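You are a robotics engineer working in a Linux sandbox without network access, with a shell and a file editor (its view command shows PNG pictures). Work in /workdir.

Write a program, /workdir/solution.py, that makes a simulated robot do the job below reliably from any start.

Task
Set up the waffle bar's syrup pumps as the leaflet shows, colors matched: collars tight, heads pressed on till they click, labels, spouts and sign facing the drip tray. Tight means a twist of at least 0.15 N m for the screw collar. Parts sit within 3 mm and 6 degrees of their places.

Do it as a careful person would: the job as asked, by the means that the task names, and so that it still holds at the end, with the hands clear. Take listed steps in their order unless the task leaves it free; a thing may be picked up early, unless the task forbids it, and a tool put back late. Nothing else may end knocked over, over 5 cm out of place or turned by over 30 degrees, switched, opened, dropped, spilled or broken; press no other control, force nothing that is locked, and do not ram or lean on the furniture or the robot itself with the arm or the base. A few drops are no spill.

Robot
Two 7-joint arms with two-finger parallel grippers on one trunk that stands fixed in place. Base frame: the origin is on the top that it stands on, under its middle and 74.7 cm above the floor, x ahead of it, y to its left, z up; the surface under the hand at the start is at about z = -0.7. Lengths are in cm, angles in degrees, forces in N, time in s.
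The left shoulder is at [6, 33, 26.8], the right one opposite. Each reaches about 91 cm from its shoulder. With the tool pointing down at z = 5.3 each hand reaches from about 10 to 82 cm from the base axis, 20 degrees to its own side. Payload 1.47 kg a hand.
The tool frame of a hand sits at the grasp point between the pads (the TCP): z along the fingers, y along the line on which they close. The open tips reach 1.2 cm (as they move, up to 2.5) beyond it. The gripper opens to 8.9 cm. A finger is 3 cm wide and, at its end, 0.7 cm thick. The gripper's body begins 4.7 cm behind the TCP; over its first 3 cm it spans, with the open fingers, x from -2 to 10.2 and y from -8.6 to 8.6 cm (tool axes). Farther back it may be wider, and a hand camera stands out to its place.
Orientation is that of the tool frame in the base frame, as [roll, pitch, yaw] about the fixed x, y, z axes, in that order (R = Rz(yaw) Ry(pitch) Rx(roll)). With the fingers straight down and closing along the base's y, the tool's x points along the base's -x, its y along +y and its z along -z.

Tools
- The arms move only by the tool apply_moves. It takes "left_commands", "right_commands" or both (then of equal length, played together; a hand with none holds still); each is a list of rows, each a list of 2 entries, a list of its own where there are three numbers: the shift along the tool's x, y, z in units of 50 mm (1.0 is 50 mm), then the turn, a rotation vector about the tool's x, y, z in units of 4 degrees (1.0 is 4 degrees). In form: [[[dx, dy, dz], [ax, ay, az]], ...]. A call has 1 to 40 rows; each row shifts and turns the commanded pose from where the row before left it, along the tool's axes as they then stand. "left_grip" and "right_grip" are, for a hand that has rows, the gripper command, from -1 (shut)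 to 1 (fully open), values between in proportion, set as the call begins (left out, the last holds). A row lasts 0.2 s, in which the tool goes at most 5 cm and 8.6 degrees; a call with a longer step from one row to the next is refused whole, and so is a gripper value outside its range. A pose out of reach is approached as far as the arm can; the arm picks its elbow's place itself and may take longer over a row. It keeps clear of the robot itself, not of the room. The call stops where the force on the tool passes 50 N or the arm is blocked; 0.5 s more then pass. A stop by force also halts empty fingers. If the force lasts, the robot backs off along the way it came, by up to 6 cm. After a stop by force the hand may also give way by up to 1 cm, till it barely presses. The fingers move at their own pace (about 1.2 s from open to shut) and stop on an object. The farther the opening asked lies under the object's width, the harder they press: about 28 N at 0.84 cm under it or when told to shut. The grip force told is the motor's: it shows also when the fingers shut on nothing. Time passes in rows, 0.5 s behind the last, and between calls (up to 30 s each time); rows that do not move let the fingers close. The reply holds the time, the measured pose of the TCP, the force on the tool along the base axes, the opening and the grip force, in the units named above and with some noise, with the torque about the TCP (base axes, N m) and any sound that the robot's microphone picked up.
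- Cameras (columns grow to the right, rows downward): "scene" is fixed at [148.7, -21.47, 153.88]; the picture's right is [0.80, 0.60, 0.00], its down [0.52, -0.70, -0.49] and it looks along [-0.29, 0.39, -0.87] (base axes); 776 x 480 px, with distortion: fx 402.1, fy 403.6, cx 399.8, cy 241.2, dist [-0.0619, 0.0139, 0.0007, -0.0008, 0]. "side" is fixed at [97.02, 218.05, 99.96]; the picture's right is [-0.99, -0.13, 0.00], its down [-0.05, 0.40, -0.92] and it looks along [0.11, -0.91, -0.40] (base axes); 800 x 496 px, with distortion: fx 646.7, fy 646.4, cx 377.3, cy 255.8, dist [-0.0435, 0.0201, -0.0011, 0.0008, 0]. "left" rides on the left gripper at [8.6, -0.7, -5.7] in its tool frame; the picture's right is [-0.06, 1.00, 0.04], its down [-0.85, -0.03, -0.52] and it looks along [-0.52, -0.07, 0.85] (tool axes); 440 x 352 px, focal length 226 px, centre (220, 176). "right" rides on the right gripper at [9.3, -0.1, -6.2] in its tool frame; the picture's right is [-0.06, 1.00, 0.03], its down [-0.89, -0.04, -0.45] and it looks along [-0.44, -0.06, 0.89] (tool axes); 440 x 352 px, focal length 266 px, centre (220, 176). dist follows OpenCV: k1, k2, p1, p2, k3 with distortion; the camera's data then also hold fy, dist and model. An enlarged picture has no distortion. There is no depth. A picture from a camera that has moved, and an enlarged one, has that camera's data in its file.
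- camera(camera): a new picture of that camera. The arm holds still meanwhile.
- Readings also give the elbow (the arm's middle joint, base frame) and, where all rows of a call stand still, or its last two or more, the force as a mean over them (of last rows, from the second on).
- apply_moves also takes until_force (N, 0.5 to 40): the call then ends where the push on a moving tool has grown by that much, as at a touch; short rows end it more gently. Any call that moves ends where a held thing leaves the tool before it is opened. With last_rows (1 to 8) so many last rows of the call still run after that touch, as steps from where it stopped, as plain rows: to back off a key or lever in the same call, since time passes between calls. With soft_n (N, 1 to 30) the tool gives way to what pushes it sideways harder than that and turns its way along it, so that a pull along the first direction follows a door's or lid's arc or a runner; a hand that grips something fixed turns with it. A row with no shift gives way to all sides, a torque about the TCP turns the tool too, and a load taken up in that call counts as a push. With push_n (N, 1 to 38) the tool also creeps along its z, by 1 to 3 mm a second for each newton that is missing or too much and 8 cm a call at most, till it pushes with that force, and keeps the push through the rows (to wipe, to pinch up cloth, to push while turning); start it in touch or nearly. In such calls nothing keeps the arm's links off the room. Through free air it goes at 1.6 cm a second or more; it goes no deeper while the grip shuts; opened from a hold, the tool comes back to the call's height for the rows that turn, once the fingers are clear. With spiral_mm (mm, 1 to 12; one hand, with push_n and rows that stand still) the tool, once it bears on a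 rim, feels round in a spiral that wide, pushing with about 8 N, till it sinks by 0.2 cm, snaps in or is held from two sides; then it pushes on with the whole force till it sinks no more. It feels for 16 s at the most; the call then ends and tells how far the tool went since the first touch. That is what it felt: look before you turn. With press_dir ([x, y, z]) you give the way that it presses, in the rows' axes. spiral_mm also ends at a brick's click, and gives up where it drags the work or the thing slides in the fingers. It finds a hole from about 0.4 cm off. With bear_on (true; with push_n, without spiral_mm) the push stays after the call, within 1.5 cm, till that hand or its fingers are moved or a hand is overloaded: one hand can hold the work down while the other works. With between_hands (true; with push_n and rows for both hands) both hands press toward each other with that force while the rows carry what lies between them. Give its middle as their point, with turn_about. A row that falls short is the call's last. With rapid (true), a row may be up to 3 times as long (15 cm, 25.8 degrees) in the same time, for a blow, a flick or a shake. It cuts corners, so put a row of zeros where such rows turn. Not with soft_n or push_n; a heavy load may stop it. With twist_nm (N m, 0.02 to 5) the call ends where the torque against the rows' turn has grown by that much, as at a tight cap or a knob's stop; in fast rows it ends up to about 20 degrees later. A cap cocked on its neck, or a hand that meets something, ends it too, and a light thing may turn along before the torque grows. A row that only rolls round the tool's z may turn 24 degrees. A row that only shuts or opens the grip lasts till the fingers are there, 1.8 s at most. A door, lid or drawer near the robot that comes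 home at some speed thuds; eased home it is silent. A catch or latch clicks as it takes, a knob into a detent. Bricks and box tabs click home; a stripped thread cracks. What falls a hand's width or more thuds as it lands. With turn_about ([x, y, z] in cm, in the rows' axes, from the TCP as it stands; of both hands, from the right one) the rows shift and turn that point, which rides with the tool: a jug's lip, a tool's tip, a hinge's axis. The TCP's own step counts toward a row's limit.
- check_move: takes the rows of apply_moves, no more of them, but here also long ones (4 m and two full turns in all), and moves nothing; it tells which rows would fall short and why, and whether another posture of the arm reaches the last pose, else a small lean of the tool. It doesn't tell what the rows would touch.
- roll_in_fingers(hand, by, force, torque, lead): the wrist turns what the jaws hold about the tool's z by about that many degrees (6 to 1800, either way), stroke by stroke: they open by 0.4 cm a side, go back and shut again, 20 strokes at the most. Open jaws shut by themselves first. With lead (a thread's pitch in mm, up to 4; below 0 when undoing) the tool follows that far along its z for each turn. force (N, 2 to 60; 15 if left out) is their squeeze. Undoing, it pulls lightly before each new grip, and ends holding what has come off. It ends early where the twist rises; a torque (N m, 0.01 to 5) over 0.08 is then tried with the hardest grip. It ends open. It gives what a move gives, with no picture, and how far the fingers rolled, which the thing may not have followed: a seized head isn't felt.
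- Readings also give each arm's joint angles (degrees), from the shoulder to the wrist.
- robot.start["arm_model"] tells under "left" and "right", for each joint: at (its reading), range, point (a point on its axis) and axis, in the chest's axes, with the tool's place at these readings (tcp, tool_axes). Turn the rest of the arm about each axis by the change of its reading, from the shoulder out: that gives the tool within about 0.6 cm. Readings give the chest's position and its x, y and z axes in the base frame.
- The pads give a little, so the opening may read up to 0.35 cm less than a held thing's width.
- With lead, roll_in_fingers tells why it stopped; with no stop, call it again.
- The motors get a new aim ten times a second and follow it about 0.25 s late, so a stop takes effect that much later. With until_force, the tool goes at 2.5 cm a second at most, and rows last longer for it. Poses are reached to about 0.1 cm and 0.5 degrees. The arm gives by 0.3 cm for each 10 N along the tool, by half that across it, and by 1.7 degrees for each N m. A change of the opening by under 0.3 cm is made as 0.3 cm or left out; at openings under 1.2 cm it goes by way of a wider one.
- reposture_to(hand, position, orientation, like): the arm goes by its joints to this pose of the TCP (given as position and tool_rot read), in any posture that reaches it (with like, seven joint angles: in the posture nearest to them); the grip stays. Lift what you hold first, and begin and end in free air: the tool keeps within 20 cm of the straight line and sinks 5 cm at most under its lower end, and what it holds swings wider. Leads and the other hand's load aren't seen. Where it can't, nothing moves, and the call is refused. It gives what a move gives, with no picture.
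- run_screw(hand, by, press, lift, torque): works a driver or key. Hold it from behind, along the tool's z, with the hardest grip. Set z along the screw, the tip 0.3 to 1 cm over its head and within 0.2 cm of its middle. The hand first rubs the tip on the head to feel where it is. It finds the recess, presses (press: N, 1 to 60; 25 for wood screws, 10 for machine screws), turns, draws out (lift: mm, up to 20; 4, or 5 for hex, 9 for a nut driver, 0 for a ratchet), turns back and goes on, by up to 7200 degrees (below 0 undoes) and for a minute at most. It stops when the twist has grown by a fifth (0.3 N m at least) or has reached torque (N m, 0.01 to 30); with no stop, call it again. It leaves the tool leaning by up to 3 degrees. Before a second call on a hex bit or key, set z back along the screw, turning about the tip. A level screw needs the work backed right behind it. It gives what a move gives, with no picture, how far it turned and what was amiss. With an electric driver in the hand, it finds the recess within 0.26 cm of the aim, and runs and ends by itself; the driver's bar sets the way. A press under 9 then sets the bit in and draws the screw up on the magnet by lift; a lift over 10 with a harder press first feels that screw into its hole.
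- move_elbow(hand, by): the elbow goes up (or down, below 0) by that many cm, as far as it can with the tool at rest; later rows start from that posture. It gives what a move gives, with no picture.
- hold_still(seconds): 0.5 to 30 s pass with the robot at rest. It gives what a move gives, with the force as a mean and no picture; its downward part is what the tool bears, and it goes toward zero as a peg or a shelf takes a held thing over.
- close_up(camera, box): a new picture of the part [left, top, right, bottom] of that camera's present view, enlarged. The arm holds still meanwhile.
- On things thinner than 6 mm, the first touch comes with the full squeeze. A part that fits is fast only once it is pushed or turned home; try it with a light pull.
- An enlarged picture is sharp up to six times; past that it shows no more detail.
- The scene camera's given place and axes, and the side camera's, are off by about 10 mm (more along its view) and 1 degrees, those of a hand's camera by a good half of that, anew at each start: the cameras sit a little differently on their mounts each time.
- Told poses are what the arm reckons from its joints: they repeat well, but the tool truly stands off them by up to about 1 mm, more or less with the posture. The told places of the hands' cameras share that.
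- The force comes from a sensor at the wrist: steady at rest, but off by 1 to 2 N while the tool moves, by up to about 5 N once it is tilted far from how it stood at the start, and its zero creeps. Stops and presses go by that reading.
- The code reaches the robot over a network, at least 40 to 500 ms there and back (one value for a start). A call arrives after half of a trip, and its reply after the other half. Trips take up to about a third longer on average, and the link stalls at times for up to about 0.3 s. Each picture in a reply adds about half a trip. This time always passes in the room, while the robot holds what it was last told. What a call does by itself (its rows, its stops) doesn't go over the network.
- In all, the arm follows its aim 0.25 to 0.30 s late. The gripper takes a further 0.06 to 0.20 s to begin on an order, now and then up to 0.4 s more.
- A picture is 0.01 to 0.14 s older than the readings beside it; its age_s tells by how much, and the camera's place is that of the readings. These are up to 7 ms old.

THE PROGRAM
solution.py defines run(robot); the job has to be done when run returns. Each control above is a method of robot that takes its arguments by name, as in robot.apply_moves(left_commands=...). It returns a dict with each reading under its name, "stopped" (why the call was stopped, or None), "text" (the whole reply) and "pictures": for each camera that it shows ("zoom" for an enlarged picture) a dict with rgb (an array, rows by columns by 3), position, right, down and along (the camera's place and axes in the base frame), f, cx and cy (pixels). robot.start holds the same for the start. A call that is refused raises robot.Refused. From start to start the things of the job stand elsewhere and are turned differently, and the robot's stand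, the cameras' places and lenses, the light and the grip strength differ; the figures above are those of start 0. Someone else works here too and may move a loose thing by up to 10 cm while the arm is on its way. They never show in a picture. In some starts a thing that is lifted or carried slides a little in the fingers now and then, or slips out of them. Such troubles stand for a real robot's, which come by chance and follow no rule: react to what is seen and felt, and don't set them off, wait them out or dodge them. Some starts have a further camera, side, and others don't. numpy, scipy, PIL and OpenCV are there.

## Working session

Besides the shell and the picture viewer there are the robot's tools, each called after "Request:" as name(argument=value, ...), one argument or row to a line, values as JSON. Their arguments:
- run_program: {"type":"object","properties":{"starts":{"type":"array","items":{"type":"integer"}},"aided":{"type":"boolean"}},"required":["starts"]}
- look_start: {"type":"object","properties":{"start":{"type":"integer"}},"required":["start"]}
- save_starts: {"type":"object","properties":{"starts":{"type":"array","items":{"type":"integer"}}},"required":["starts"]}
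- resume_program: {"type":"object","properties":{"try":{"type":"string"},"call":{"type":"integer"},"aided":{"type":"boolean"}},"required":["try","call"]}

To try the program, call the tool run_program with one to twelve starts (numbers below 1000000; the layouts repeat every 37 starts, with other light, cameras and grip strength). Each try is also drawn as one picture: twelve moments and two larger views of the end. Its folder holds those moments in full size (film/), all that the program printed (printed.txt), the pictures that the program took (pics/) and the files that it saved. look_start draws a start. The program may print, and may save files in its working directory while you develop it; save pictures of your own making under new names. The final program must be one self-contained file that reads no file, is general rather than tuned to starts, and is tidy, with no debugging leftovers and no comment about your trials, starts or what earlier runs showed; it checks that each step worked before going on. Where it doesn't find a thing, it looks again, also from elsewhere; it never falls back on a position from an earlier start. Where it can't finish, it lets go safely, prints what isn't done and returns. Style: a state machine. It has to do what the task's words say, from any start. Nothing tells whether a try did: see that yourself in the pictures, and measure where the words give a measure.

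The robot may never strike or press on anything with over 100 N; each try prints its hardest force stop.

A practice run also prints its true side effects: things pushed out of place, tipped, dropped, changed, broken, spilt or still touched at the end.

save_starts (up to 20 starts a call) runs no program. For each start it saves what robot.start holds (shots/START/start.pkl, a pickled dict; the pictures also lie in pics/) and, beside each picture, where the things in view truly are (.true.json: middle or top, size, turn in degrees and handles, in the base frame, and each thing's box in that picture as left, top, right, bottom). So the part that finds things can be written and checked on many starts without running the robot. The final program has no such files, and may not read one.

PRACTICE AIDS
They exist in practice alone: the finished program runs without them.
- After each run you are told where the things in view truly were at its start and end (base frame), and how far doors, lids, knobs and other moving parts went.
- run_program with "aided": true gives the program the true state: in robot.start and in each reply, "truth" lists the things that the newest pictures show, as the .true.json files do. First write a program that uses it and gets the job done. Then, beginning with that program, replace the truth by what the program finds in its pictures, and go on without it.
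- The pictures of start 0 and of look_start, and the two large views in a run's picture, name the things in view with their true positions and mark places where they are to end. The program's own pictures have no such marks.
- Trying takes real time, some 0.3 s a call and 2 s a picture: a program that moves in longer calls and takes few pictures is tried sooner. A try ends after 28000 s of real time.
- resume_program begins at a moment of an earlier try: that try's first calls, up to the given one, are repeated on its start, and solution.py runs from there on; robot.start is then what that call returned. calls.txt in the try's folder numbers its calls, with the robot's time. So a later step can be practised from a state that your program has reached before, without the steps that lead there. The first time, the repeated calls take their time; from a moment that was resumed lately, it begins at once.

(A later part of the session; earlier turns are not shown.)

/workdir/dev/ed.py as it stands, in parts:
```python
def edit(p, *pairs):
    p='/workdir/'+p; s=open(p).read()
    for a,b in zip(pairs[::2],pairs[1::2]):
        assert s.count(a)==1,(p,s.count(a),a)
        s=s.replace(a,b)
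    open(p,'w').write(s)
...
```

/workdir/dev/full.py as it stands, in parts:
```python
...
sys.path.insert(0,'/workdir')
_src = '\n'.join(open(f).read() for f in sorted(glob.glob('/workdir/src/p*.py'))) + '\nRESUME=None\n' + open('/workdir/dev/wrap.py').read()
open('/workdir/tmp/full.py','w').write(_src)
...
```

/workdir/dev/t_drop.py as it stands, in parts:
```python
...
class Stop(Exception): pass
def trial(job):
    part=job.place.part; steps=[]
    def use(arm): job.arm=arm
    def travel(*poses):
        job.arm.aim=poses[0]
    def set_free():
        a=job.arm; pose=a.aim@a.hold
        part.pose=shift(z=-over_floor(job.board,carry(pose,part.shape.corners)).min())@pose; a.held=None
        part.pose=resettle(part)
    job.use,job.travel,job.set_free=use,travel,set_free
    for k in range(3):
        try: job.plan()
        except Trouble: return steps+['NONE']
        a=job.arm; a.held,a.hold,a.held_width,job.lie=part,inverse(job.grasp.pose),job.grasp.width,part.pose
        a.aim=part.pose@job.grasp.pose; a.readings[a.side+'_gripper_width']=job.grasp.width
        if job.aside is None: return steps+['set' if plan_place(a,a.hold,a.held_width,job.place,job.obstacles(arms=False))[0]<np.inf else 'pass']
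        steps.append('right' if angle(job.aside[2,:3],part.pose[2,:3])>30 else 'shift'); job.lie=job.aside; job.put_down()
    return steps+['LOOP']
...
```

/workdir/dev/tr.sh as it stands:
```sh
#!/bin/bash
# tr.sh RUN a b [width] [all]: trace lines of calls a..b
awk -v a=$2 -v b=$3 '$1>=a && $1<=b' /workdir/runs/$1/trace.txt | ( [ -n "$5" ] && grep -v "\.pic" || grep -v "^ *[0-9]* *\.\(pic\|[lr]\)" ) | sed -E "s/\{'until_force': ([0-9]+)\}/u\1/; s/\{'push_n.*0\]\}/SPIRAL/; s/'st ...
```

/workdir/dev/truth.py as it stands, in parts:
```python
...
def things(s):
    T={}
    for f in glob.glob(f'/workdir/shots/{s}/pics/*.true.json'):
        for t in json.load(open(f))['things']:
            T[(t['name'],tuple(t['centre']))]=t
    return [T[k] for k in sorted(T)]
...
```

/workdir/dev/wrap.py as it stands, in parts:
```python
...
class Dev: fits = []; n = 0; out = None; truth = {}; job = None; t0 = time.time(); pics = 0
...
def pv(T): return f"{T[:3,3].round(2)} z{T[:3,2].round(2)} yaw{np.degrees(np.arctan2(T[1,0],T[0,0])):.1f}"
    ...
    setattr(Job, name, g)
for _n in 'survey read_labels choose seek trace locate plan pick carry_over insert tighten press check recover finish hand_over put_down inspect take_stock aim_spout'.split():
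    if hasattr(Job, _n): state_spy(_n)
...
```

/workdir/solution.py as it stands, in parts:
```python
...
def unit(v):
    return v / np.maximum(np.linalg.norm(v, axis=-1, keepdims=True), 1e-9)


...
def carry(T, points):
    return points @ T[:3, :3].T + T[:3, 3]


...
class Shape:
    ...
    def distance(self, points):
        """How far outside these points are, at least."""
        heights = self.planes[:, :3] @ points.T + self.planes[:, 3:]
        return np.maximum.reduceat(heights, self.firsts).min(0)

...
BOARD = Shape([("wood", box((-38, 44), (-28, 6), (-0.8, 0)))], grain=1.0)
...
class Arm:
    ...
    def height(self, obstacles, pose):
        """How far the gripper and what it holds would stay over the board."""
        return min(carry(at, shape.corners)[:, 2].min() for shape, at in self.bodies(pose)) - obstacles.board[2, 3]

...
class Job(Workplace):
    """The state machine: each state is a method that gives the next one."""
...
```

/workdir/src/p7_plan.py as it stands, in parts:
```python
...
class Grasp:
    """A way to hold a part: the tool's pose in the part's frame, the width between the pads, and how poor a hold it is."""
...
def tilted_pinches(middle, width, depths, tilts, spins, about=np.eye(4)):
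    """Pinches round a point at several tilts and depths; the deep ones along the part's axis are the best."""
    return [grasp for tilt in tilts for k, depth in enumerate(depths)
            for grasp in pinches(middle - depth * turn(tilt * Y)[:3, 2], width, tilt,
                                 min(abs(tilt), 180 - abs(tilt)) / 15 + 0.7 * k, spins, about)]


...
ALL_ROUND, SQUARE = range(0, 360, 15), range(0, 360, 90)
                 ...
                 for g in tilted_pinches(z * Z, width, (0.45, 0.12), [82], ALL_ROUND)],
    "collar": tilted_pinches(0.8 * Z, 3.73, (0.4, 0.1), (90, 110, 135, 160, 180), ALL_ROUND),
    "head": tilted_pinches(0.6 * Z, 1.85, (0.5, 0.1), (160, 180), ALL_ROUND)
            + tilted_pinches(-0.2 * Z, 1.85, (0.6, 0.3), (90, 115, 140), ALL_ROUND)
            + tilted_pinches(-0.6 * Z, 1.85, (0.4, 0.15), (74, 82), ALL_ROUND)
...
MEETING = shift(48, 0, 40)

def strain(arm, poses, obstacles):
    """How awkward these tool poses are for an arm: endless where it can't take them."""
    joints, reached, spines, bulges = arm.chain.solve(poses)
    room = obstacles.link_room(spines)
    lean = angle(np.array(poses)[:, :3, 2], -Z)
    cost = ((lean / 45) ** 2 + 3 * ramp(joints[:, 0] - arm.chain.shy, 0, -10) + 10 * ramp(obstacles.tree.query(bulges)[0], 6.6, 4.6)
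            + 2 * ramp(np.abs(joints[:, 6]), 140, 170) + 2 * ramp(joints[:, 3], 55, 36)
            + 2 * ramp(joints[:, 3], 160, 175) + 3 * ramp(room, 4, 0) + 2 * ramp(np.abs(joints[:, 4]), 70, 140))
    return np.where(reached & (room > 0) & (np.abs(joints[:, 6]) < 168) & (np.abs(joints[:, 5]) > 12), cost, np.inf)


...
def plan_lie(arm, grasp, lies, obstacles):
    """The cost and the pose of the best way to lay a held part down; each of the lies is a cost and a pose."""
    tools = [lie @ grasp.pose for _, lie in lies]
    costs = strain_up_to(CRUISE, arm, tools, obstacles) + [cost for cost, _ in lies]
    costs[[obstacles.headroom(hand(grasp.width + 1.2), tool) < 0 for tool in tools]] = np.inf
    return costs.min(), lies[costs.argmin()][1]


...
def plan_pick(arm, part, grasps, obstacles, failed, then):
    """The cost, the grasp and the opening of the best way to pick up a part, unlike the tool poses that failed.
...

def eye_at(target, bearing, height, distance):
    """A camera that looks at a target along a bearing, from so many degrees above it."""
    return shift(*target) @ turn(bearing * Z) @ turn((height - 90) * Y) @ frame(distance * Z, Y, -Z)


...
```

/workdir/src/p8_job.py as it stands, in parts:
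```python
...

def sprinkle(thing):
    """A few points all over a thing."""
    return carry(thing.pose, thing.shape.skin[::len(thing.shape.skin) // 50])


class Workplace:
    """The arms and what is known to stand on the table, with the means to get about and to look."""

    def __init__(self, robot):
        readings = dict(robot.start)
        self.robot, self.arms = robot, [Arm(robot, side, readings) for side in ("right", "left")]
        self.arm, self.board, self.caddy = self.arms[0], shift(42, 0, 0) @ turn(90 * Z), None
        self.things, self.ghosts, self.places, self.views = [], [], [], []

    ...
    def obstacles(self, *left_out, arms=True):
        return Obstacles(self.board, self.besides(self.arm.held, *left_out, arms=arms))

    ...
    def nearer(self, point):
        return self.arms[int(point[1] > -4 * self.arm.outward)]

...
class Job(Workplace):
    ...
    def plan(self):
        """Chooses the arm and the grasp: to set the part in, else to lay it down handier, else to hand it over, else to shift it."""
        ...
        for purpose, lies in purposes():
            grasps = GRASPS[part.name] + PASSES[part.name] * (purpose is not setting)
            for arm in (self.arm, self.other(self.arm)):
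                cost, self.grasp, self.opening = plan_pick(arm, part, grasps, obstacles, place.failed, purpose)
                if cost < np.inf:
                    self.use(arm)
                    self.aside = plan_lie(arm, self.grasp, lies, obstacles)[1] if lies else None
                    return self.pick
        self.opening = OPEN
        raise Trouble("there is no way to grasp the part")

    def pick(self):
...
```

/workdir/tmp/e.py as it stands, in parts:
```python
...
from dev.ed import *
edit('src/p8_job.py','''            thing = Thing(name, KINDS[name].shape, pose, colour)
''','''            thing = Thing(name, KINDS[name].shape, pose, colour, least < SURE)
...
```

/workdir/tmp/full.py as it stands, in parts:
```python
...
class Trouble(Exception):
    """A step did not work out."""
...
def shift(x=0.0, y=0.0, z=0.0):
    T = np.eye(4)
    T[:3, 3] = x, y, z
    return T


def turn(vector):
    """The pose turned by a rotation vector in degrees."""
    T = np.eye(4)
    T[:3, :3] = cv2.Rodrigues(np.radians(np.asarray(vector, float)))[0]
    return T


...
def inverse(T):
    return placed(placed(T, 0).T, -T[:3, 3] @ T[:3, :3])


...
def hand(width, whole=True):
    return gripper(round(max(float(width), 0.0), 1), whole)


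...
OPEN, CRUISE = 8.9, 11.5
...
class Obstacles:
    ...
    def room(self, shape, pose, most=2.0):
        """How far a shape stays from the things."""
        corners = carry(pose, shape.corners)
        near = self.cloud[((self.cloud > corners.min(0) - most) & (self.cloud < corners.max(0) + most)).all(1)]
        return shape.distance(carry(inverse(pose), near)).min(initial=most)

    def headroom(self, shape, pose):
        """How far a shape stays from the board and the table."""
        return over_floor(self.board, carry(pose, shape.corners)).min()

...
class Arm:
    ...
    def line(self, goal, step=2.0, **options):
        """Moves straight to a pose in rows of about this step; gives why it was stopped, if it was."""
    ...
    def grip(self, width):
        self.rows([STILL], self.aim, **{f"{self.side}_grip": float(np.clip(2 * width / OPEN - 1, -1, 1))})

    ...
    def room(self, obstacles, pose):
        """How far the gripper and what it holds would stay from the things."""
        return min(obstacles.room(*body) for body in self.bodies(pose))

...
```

```bash
cd /workdir && dev/tr.sh 030_start317 270 292 170 | cut -c1-170 | grep -v "misfit\|fit pick" | head -30; echo; dev/tr.sh 030_start317 358 380 170 all | cut -c1-170 | grep -v "misfit\|pic" | head -30
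```

```text
 270 == check [blue barrel] left 1000s
 278 caddy 2 share 0.69 [-0.05 0.02] 0.1 stray 0.08 ERR[-0.04 0.06 0. ] tilt 0.0/0 yaw 83.0
 278 search barrel [0.77] [40.31 -6.45 3.86] z[0.01 -0.02 1. ] yaw26.2 ERR[-0.02 0.06 0.06] tilt 1.3/0 yaw -91.0 0.1s
 278 refine barrel [40.42 -6.58 3.85] z[0. 0. 1.] yaw26.2 ERR[0.02 0.02 0.05] tilt 0.0/0 yaw -91.0
 278 == choose [blue barrel] left 1012s
 278 == locate [red barrel] left 1012s
 284 search barrel [1.34, 0.4, 0.08] [56.28 20.72 0.55] z[0.96 0.25 0.15] yaw106.4 ERR[0.06 0.01 0.02] tilt 81.2/81 yaw 103.0 0.6s
 284 refine barrel [56.28 20.73 0.55] z[0.96 0.25 0.15] yaw106.4 ERR[0.06 0.01 0.02] tilt 81.3/81 yaw 103.0
 284 == plan [red barrel] left 1026s
 284 plan_pick left 3.8 [65.12 23.05 3.54] z[-0.27 -0.07 -0.96] yaw-165.2 3.6 1.5s
 284 == pick [red barrel] left 1029s
 289 refine barrel [56.29 20.73 0.55] z[0.96 0.25 0.15] yaw-164.3 ERR[0.07 0.01 0.03] tilt 81.2/81 yaw 103.0

 358 .l repos 0 [53.33, 22.72, 14.04] [177.9, 21.3, -100.4] F [0.2, -0.1, -0.1] w 8.88 
 359 search collar [1.02] [55.04 29.44 0.3 ] z[-0. -0.02 1. ] yaw163.0 ERR[0.04 0.03 0.1 ] tilt 1.1/0 yaw -7.0 0.6s
 359 refine collar [55.04 29.43 0.21] z[-0. -0. 1.] yaw163.0 ERR[0.04 0.03 0.01] tilt 0.0/0 yaw -7.0
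 359 == plan [blue collar] left 1348s
 360 .l apply 1 {'left_grip': 0.33} [53.36, 22.71, 14.04] [177.9, 21.3, -100.2] F [0.2, 0.1, -0.1] w 5.88 
 361 .l repos 0 [55.0, 29.43, 13.78] [-179.9, 0.1, -105.1] F [0.0, -0.2, -0.5] w 5.88 
 362 .l apply 14 u10 [55.05, 29.34, 6.8] [-179.9, 0.1, -105.1] F [0.0, -0.2, -0.3] w 5.88 
 363 refine collar [55.04 29.43 0.21] z[-0. -0. 1.] yaw0.0 ERR[0.04 0.03 0.01] tilt 0.0/0 yaw -7.0
 364 .l apply 1 {'left_grip': 0.33} [55.06, 29.34, 6.82] [-179.9, 0.1, -105.1] F [0.2, -0.2, -0.3] w 5.88 
 365 .l apply 1 [55.06, 29.35, 6.82] [-179.9, 0.1, -105.1] F [0.1, -0.2, -0.2] w 5.88 
 366 !l apply 14 u5 [55.12, 29.37, 4.71] [-179.9, 0.0, -105.1] F [0.1, -0.1, -0.7] w 5.88 {'TOUCH'}
 366 TROUBLE the fingers met something
 366 == recover [blue collar] left 1378s
 367 .l apply 1 {'left_grip': 0.46} [55.07, 29.35, 4.74] [-179.9, -0.1, -105.0] F [0.1, 0.0, -0.4] w 6.48 
 368 .l apply 5 [55.04, 29.34, 9.79] [-179.8, 0.0, -105.0] F [0.1, -0.1, -0.6] w 6.48 
 368 == choose [blue collar] left 1382s
 368 == locate [blue collar] left 1382s
 369 .l apply 2 [54.98, 29.38, 13.65] [-179.9, 0.0, -105.1] F [0.0, -0.2, -0.6] w 6.48 
 370 .l apply 1 {'left_grip': 1.0} [55.01, 29.39, 13.64] [-179.9, 0.0, -105.0] F [-0.1, -0.2, -0.6] w 8.88 
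 371 .l repos 0 [53.36, 22.7, 13.91] [178.0, 21.6, -100.3] F [0.2, -0.1, -0.1] w 8.88 
 373 .l repos 0 [62.0, 28.95, 13.88] [178.2, 21.6, -0.1] F [0.2, -0.7, -0.4] w 8.88 
 375 .l repos 0 [54.25, 36.33, 13.93] [177.9, 21.5, 99.8] F [0.2, -0.3, -0.8] w 8.88 
 376 search collar [1.12] [55.02 29.43 0.29] z[0. -0.01 1. ] yaw169.1 ERR[0.02 0.02 0.09] tilt 0.8/0 yaw -7.0 0.6s
 376 refine collar [55.02 29.42 0.21] z[0. -0. 1.] yaw169.1 ERR[0.02 0.02 0.01] tilt 0.0/0 yaw -7.0
 376 == plan [blue collar] left 1396s
 377 .l apply 1 {'left_grip': 0.33} [54.25, 36.32, 13.92] [177.9, 21.4, 99.5] F [0.2, -0.2, -0.8] w 5.88 
 378 .l repos 0 [55.0, 29.44, 13.75] [-180.0, -0.1, 120.2] F [0.0, 0.0, -0.5] w 5.88 
 379 .l apply 14 u10 [55.02, 29.44, 6.81] [-180.0, -0.1, 120.2] F [0.3, -0.2, -0.2] w 5.88 
 380 refine collar [55.02 29.41 0.21] z[-0. -0. 1.] yaw0.0 ERR[0.02 0.01 0.01] tilt 0.0/0 yaw -7.0
```

```bash
cd /workdir && cat > tmp/e1.py <<'E'
from dev.ed import *
edit('src/p8_job.py','''        self.opening = OPEN
        raise Trouble("there is no way to grasp the part")
''','''        return self.nudge

    def nudge(self):
        """Drags a part that can't be grasped toward the open, with the shut fingertips on top of it."""
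        arm, place, self.opening = self.arm, self.place, OPEN
        tool, way = plan_nudge(arm, place.part, self.obstacles(place.part), place.failed)
        place.tries += 1
        place.failed.append(tool)
        arm.grip(0)
        self.travel(shift(z=2) @ tool)
        if arm.line(shift(z=-0.6) @ tool, 0.1, until_force=3):
            arm.line(shift(*way) @ arm.aim, 0.3, until_force=10)
            place.part.pose = shift(*0.7 * (arm.aim - tool)[:2, 3]) @ place.part.pose
        arm.line(shift(z=4) @ arm.aim, 1.0)
        return self.choose
''')
edit('src/p7_plan.py','''(90, 110, 135, 160, 180), ALL_ROUND),
    "head"''','''(90, 110, 135, 160, 180), ALL_ROUND)
              + tilted_pinches(0.78 * Y, 1.56, (0.6, -0.7), ALL_ROUND, [0], turn(90 * X)),
    "head"''',
'''    costs[[obstacles.headroom(hand(grasp.width + 1.2), tool) < 0 for tool in tools]] = np.inf
''','''    costs[[obstacles.headroom(hand(grasp.width + 1.2), tool) < -0.15 for tool in tools]] = np.inf
''',
'''def eye_at(''','''def plan_nudge(arm, part, obstacles, failed):
    """A tool pose with the shut fingertips on top of a part, and the way along which to drag it clear of other things."""
    tops = sorted(sprinkle(part), key=lambda point: 0.2 * np.linalg.norm(point - part.middle) - point[2])[:12:2]
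    touches = [Grasp(inverse(part.pose) @ shift(*top) @ touch.pose, 0, touch.cost + rank / 2)
               for rank, top in enumerate(tops) for touch in tilted_pinches(0 * Z, 0, [0], (0, 25), range(0, 360, 30))]
    touch = plan_pick(arm, part, touches, obstacles, failed, lambda *_: 0)[1]
    if not touch:
        raise Trouble("there is no way to get at the part")
    tool = part.pose @ touch.pose

    def freedom(way):
        steps = [shift(*way * share) for share in (0.3, 0.6, 1)]
        return (sum(obstacles.room(part.shape, step @ part.pose) + obstacles.room(hand(0), step @ tool, 1.0)
                    + 5 * min(obstacles.headroom(part.shape, step @ shift(z=0.3) @ part.pose), 0.3) for step in steps)
                - np.linalg.norm(part.middle + way - MEETING[:3, 3]) / 4)

    return tool, max((4 * turn(bearing * Z)[:3, 0] for bearing in ALL_ROUND), key=freedom)


def eye_at(''')
s=open('src/p8_job.py').read()
i=s.index('def sprinkle'); j=s.index('class Workplace'); f=s[i:j]; open('src/p8_job.py','w').write(s[:i]+s[j:])
edit('src/p7_plan.py','def strain(arm',f+'def strain(arm')
edit('dev/wrap.py','take_stock aim_spout','take_stock aim_spout nudge')
edit('dev/t_drop.py',"""        try: job.plan()
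        except Trouble: return steps+['NONE']
""","""        job.arm=job.nearer(part.middle)
        if job.plan()==job.nudge:
            try: tool,way=plan_nudge(job.arm,part,job.obstacles(part),[])
            except Trouble: return steps+['NONE']
            steps.append('nudge'); part.pose=shift(*way*.7)@part.pose
            if only: print('   nudge',(inverse(job.board)[:3,:3]@way).round(1),pv(inverse(job.board)@tool))
            continue
""")
E
PYTHONPATH=. python tmp/e1.py; export OMP_NUM_THREADS=1; ( (timeout 500 python -m dev.t_drop collar 0 0 11 13) > tmp/d_a.txt 2>&1 &  (python -m dev.t_drop head 0 0 12 13 53 57 59;  python -m dev.t_drop sign 0 0 15 18 22 27) > tmp/d_b.txt 2>&1; wait); cat tmp/d_a.txt tmp/d_b.txt | grep -v "^    \[\|^[0-9 ]*$"
```

```text
pose [34.13  1.98  1.85] z[ 0.74 -0.67  0.  ] yaw48.0
   nudge [-0.1  4.  -0. ] [34.66  2.57  5.36] z[ 0. -0. -1.] yaw-27.9
11 029_start262 354 ['nudge', 'set'] at [37. 29.  3.] board [34.7  1.5  1.9] up [0.61 0.79 0.  ] ['holders'] 31s
pose [17.03 -4.76  1.86] z[ 0.21 -0.98  0.  ] yaw-167.7
   nudge [-0.1 -4.  -0. ] [17.04 -6.23  5.99] z[ 0.  0. -1.] yaw-91.3
13 030_start319 426 ['nudge', 'set'] at [46. 17.  2.] board [17.2 -5.5  1.9] up [ 0.99 -0.13  0.  ] ['caddy'] 43s
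collar {'nudge set': 2}
pose [35.37  2.68  0.85] z[-0.95 -0.05  0.31] yaw-126.4
   nudge [0.8 3.9 0. ] [33.63  2.6   5.15] z[-0.  0. -1.] yaw-146.4
12 030_start310 472 ['nudge', 'pass'] at [41. 38.  1.] board [33.9  4.5  0.6] up [-0.89  0.33  0.31] ['holders', 'head'] 7s
pose [19.44 -4.61  0.86] z[ 0.15 -0.94  0.31] yaw66.9
   nudge [-2.1 -3.4 -0. ] [18.97 -5.8   4.76] z[ 0.  0. -1.] yaw-91.3
13 030_start319 580 ['nudge', 'pass'] at [46. 21.  1.] board [21.6 -5.6  0.9] up [0.93 0.18 0.31] ['caddy'] 8s
pose [23.66 -1.57  0.85] z[-0.49 -0.81  0.31] yaw170.8
   nudge [ 2.6 -3.  -0. ] [20.26 -0.63  6.57] z[-0.  0. -1.] yaw-4.4
   nudge [ 2.6 -3.  -0. ] [22.08 -2.75  6.57] z[-0.  0. -1.] yaw25.6
53 030_start316 440 ['nudge', 'nudge', 'pass'] at [37. 22.  3.] board [21.9 -1.4  2.4] up [-0.76 -0.57  0.31] ['caddy', 'holders'] 7s
pose [  9.23 -32.39   0.05] z[-0.42  0.85  0.31] yaw-95.9
   nudge [-4.   0.6 -0. ] [  7.99 -30.85   3.87] z[ 0.25 -0.34 -0.91] yaw-54.0
   nudge [4.  0.4 0. ] [  5.23 -30.41   3.87] z[ 0.25 -0.34 -0.91] yaw-54.0
   nudge [4.  0.4 0. ] [  8.01 -30.12   3.87] z[ 0.25 -0.34 -0.91] yaw-54.0
57 029_start260 591 ['nudge', 'nudge', 'nudge', 'LOOP'] at [72. -2. -0.] board [  6.9 -32.1   0.1] up [0.93 0.18 0.31] [] 5s
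pose [34.11 -0.82 -0.01] z[ 0. -0.  1.] yaw164.9
   nudge [-1.3 -3.8  0. ] [33.88 -1.87  4.75] z[-0.  0. -1.] yaw-64.4
59 030_start316 499 ['nudge', 'set'] at [34. 35.  2.] board [34.6  1.1  1.2] up [ 0. -0.  1.] ['holders'] 10s
head {'nudge pass': 2, 'nudge nudge pass': 1, 'nudge nudge nudge LOOP': 1, 'nudge set': 1}
pose [-19.2    9.41   1.5 ] z[ 0.84 -0.52  0.12] yaw51.1
   nudge [-2.7  3.   0. ] [-14.54   4.63   6.87] z[ 0.  0. -1.] yaw-2.9
15 030_start321 719 ['nudge', 'pass'] at [ 37. -15.   3.] board [-15.    6.8   2.1] up [-0.72  0.68  0.12] ['caddy', 'crock'] 11s
pose [-14.7    7.05   0.16] z[ 0.99  0.15 -0.01] yaw98.9
   nudge [-4.   0.1 -0. ] [-10.15   7.97   2.78] z[ 0.  0. -1.] yaw-121.3
   nudge [-3.9 -0.9 -0. ] [-12.95   8.03   2.78] z[ 0.  0. -1.] yaw-121.3
18 030_start319 638 ['nudge', 'nudge', 'pass'] at [ 34. -10.   1.] board [-9.8  7.8  0.1] up [-0.16  0.99 -0.01] ['caddy', 'leaflet'] 24s
pose [-30.49   3.49   0.65] z[-0.4   0.91 -0.1 ] yaw-156.7
   nudge [-3.8  1.3  0. ] [-32.55   6.74   2.69] z[ 0.03  0.42 -0.91] yaw-94.4
22 030_start316 609 ['nudge', 'pass'] at [ 32. -33.   1.] board [-32.5   8.1   0.2] up [ 0.02  0.99 -0.1 ] ['holders', 'leaflet'] 6s
pose [-41.78   3.09  -0.39] z[ 0.09 -1.   -0.  ] yaw-174.8
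   nudge [-1.4 -3.8 -0. ] [-43.42  -0.76   2.31] z[-0.  0. -1.] yaw-154.8
27 029_start259 643 ['nudge', 'pass'] at [ 47. -37.  -0.] board [-41.3  -1.9  -0.4] up [-0. -1. -0.] [] 3s
sign {'nudge pass': 3, 'nudge nudge pass': 1}
```

```bash
cd /workdir && cat > tmp/e1.py <<'E'
from dev.ed import *
edit('src/p7_plan.py','''                    + 5 * min(obstacles.headroom(part.shape, step @ shift(z=0.3) @ part.pose), 0.3) for step in steps)
''','''                    + BOARD.distance(carry(inverse(obstacles.board) @ step, sprinkle(part))).min(initial=2) for step in steps)
''')
E
PYTHONPATH=. python tmp/e1.py; cat mk.sh; sed -n 120,200p dev/wrap.py; cat > dev/x_drop.py <<'E'

# dev stress test: opens the fingers on the way now and then
_carry = Job.carry_over
def _dropping(self):
    arm, place = self.arm, self.place
    if not hasattr(Dev, 'rng'): Dev.rng = np.random.default_rng(int(abs(self.board[0, 3]) * 1e4)); Dev.dropped = set()
    first = place.title not in Dev.dropped; Dev.dropped.add(place.title)
    if first and Dev.rng.uniform() < dict(tray=.15, grate=.15, sign=.5, barrel=.12).get(place.name, .25):
        part = arm.held; rng = Dev.rng
        top = shift(z=max(rng.uniform(7, 11.5) - arm.height(self.obstacles(), arm.aim), 0)) @ arm.aim
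        arm.line(top)
        way = unit((place.seat - part.pose)[:3, 3] * (1, 1, 0))
        goal = shift(*way * rng.uniform(0, 3) + 1.5 * Z) @ top @ turn(unit(rng.normal(size=3) * (1, 1, 0)) * rng.uniform(5, 30 if part.shape.radius < 8 else 10))
        if arm.room(self.obstacles(), goal) > 1.2: arm.line(goal)
        arm.held, part.gone = None, True
        arm.grip(min(arm.width + 1.5, OPEN))
        raise Trouble('the part slipped (DEV)')
    return _carry(self)
Job.carry_over = _dropping
E
./mk.sh dev None; export OMP_NUM_THREADS=1; time python -m dev.fake 3 | tail -3; ./mk.sh dev None dev/x_drop.py; tail -25 solution.py | head -8
```

```text
#!/bin/bash
# mk.sh final | dev ['("run",call[,"state"])'] [extra.py]
cd /workdir
if [ "$1" = final ]; then cat src/p*.py > solution.py
else (cat src/p*.py; echo; echo "RESUME = ${2:-None}"; cat dev/wrap.py $3) > solution.py; fi
python -m py_compile solution.py && wc -l solution.py
spy(globals(), 'search', _search)
spy(globals(), 'plan_pick', lambda r, t, arm, part, *a: log(' plan_pick', arm.side, f'{r[0]:.1f}', r[1] and pv(part.pose @ r[1].pose), r[2], f'{t:.1f}s'))
spy(globals(), 'marked_way', lambda r, t, *a: log(' marked', pv(r[0]), r[1]))
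spy(Arm, 'shoot', lambda r, t, *a: setattr(r, 'n', Dev.n))
spy(Arm, 'travel', lambda r, t, *a: t > 3 and log(' slow travel', f'{t:.1f}s'))
spy(Job, 'refine', lambda r, t, self, part, *a: log(' refine', part.name, pv(part.pose), terr(part.name, part.pose)))
spy(Job, 'review_hold', lambda r, t, self, *a: log(' hold', 'SLID' if r else '', Dev.fits[-1], max(Dev.fits[-28:-1]), 'vs grasp', (self.arm.hold @ self.grasp.pose)[:3,3].round(2), turn_between(np.eye(4), self.arm.hold @ self.grasp.pose).round(1), terr(self.arm.held.name, self.arm.held.pose)))
spy(Job, 'above_seat', lambda r, t, *a: log(' above', round(r, 2)))
spy(Place, 'misfit', lambda r, t, *a: log(' misfit', np.round(r, 2)))
def _fit(r, t, shape, pose, views, *a, **k):
    who = sys._getframe(2).f_code.co_name
    if who == '<genexpr>': who = sys._getframe(3).f_code.co_name
    if who in ('slide', 'trial'): Dev.fits = Dev.fits[-30:] + [round(float(r[1]), 2)]
    elif who == 'follow_caddy': log('   caddy', len(views), f'share {r[1]:.2f}', (r[0] - pose)[:2,3].round(2), f'{gap(pose, r[0])[1]:.1f} stray {CADDY.stray(pose, r[0]):.2f}', terr('caddy', r[0]))
    elif who not in ('settled', 'refine'): log('   fit', who, len(views), f'share {r[1]:.2f}', (carry(r[0], shape.middle) - carry(pose, shape.middle)).round(2), f'{gap(pose, r[0])[1]:.1f}')
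spy(globals(), 'fit', _fit)
def run(robot):
    Dev.out = open('trace.txt', 'w')
    if RESUME: Dev.n = RESUME[1]
    robot = Recorder(robot)
    try:
        if RESUME:
            job, st = restore('/workdir/runs/' + RESUME[0], RESUME[1], robot, dict(robot.start))
            first = getattr(job, RESUME[2] if len(RESUME) > 2 else st['name'])
            def once(): del job.survey; return first
            job.survey = once
        else: job = Job(robot)
        Dev.job = job
        job.run()
    except Exception:
        log(traceback.format_exc()); print(traceback.format_exc()[-600:])
    import resource
    print(f'mem {resource.getrusage(0).ru_maxrss // 1024} calls {Dev.n} pics {Dev.pics} real {time.time() - Dev.t0:.0f}s cpu {time.process_time():.0f}s')
2017 solution.py
orange pump's head: the caddy is not where it was
The syrup pumps are set up.
mem 248 calls 625 pics 192 real 149s cpu 149s
2036 solution.py
        Dev.job = job
        job.run()
    except Exception:
        log(traceback.format_exc()); print(traceback.format_exc()[-600:])
    import resource
    print(f'mem {resource.getrusage(0).ru_maxrss // 1024} calls {Dev.n} pics {Dev.pics} real {time.time() - Dev.t0:.0f}s cpu {time.process_time():.0f}s')

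# dev stress test: opens the fingers on the way now and then
real	2m29.919s
user	2m28.832s
sys	0m0.643s
```

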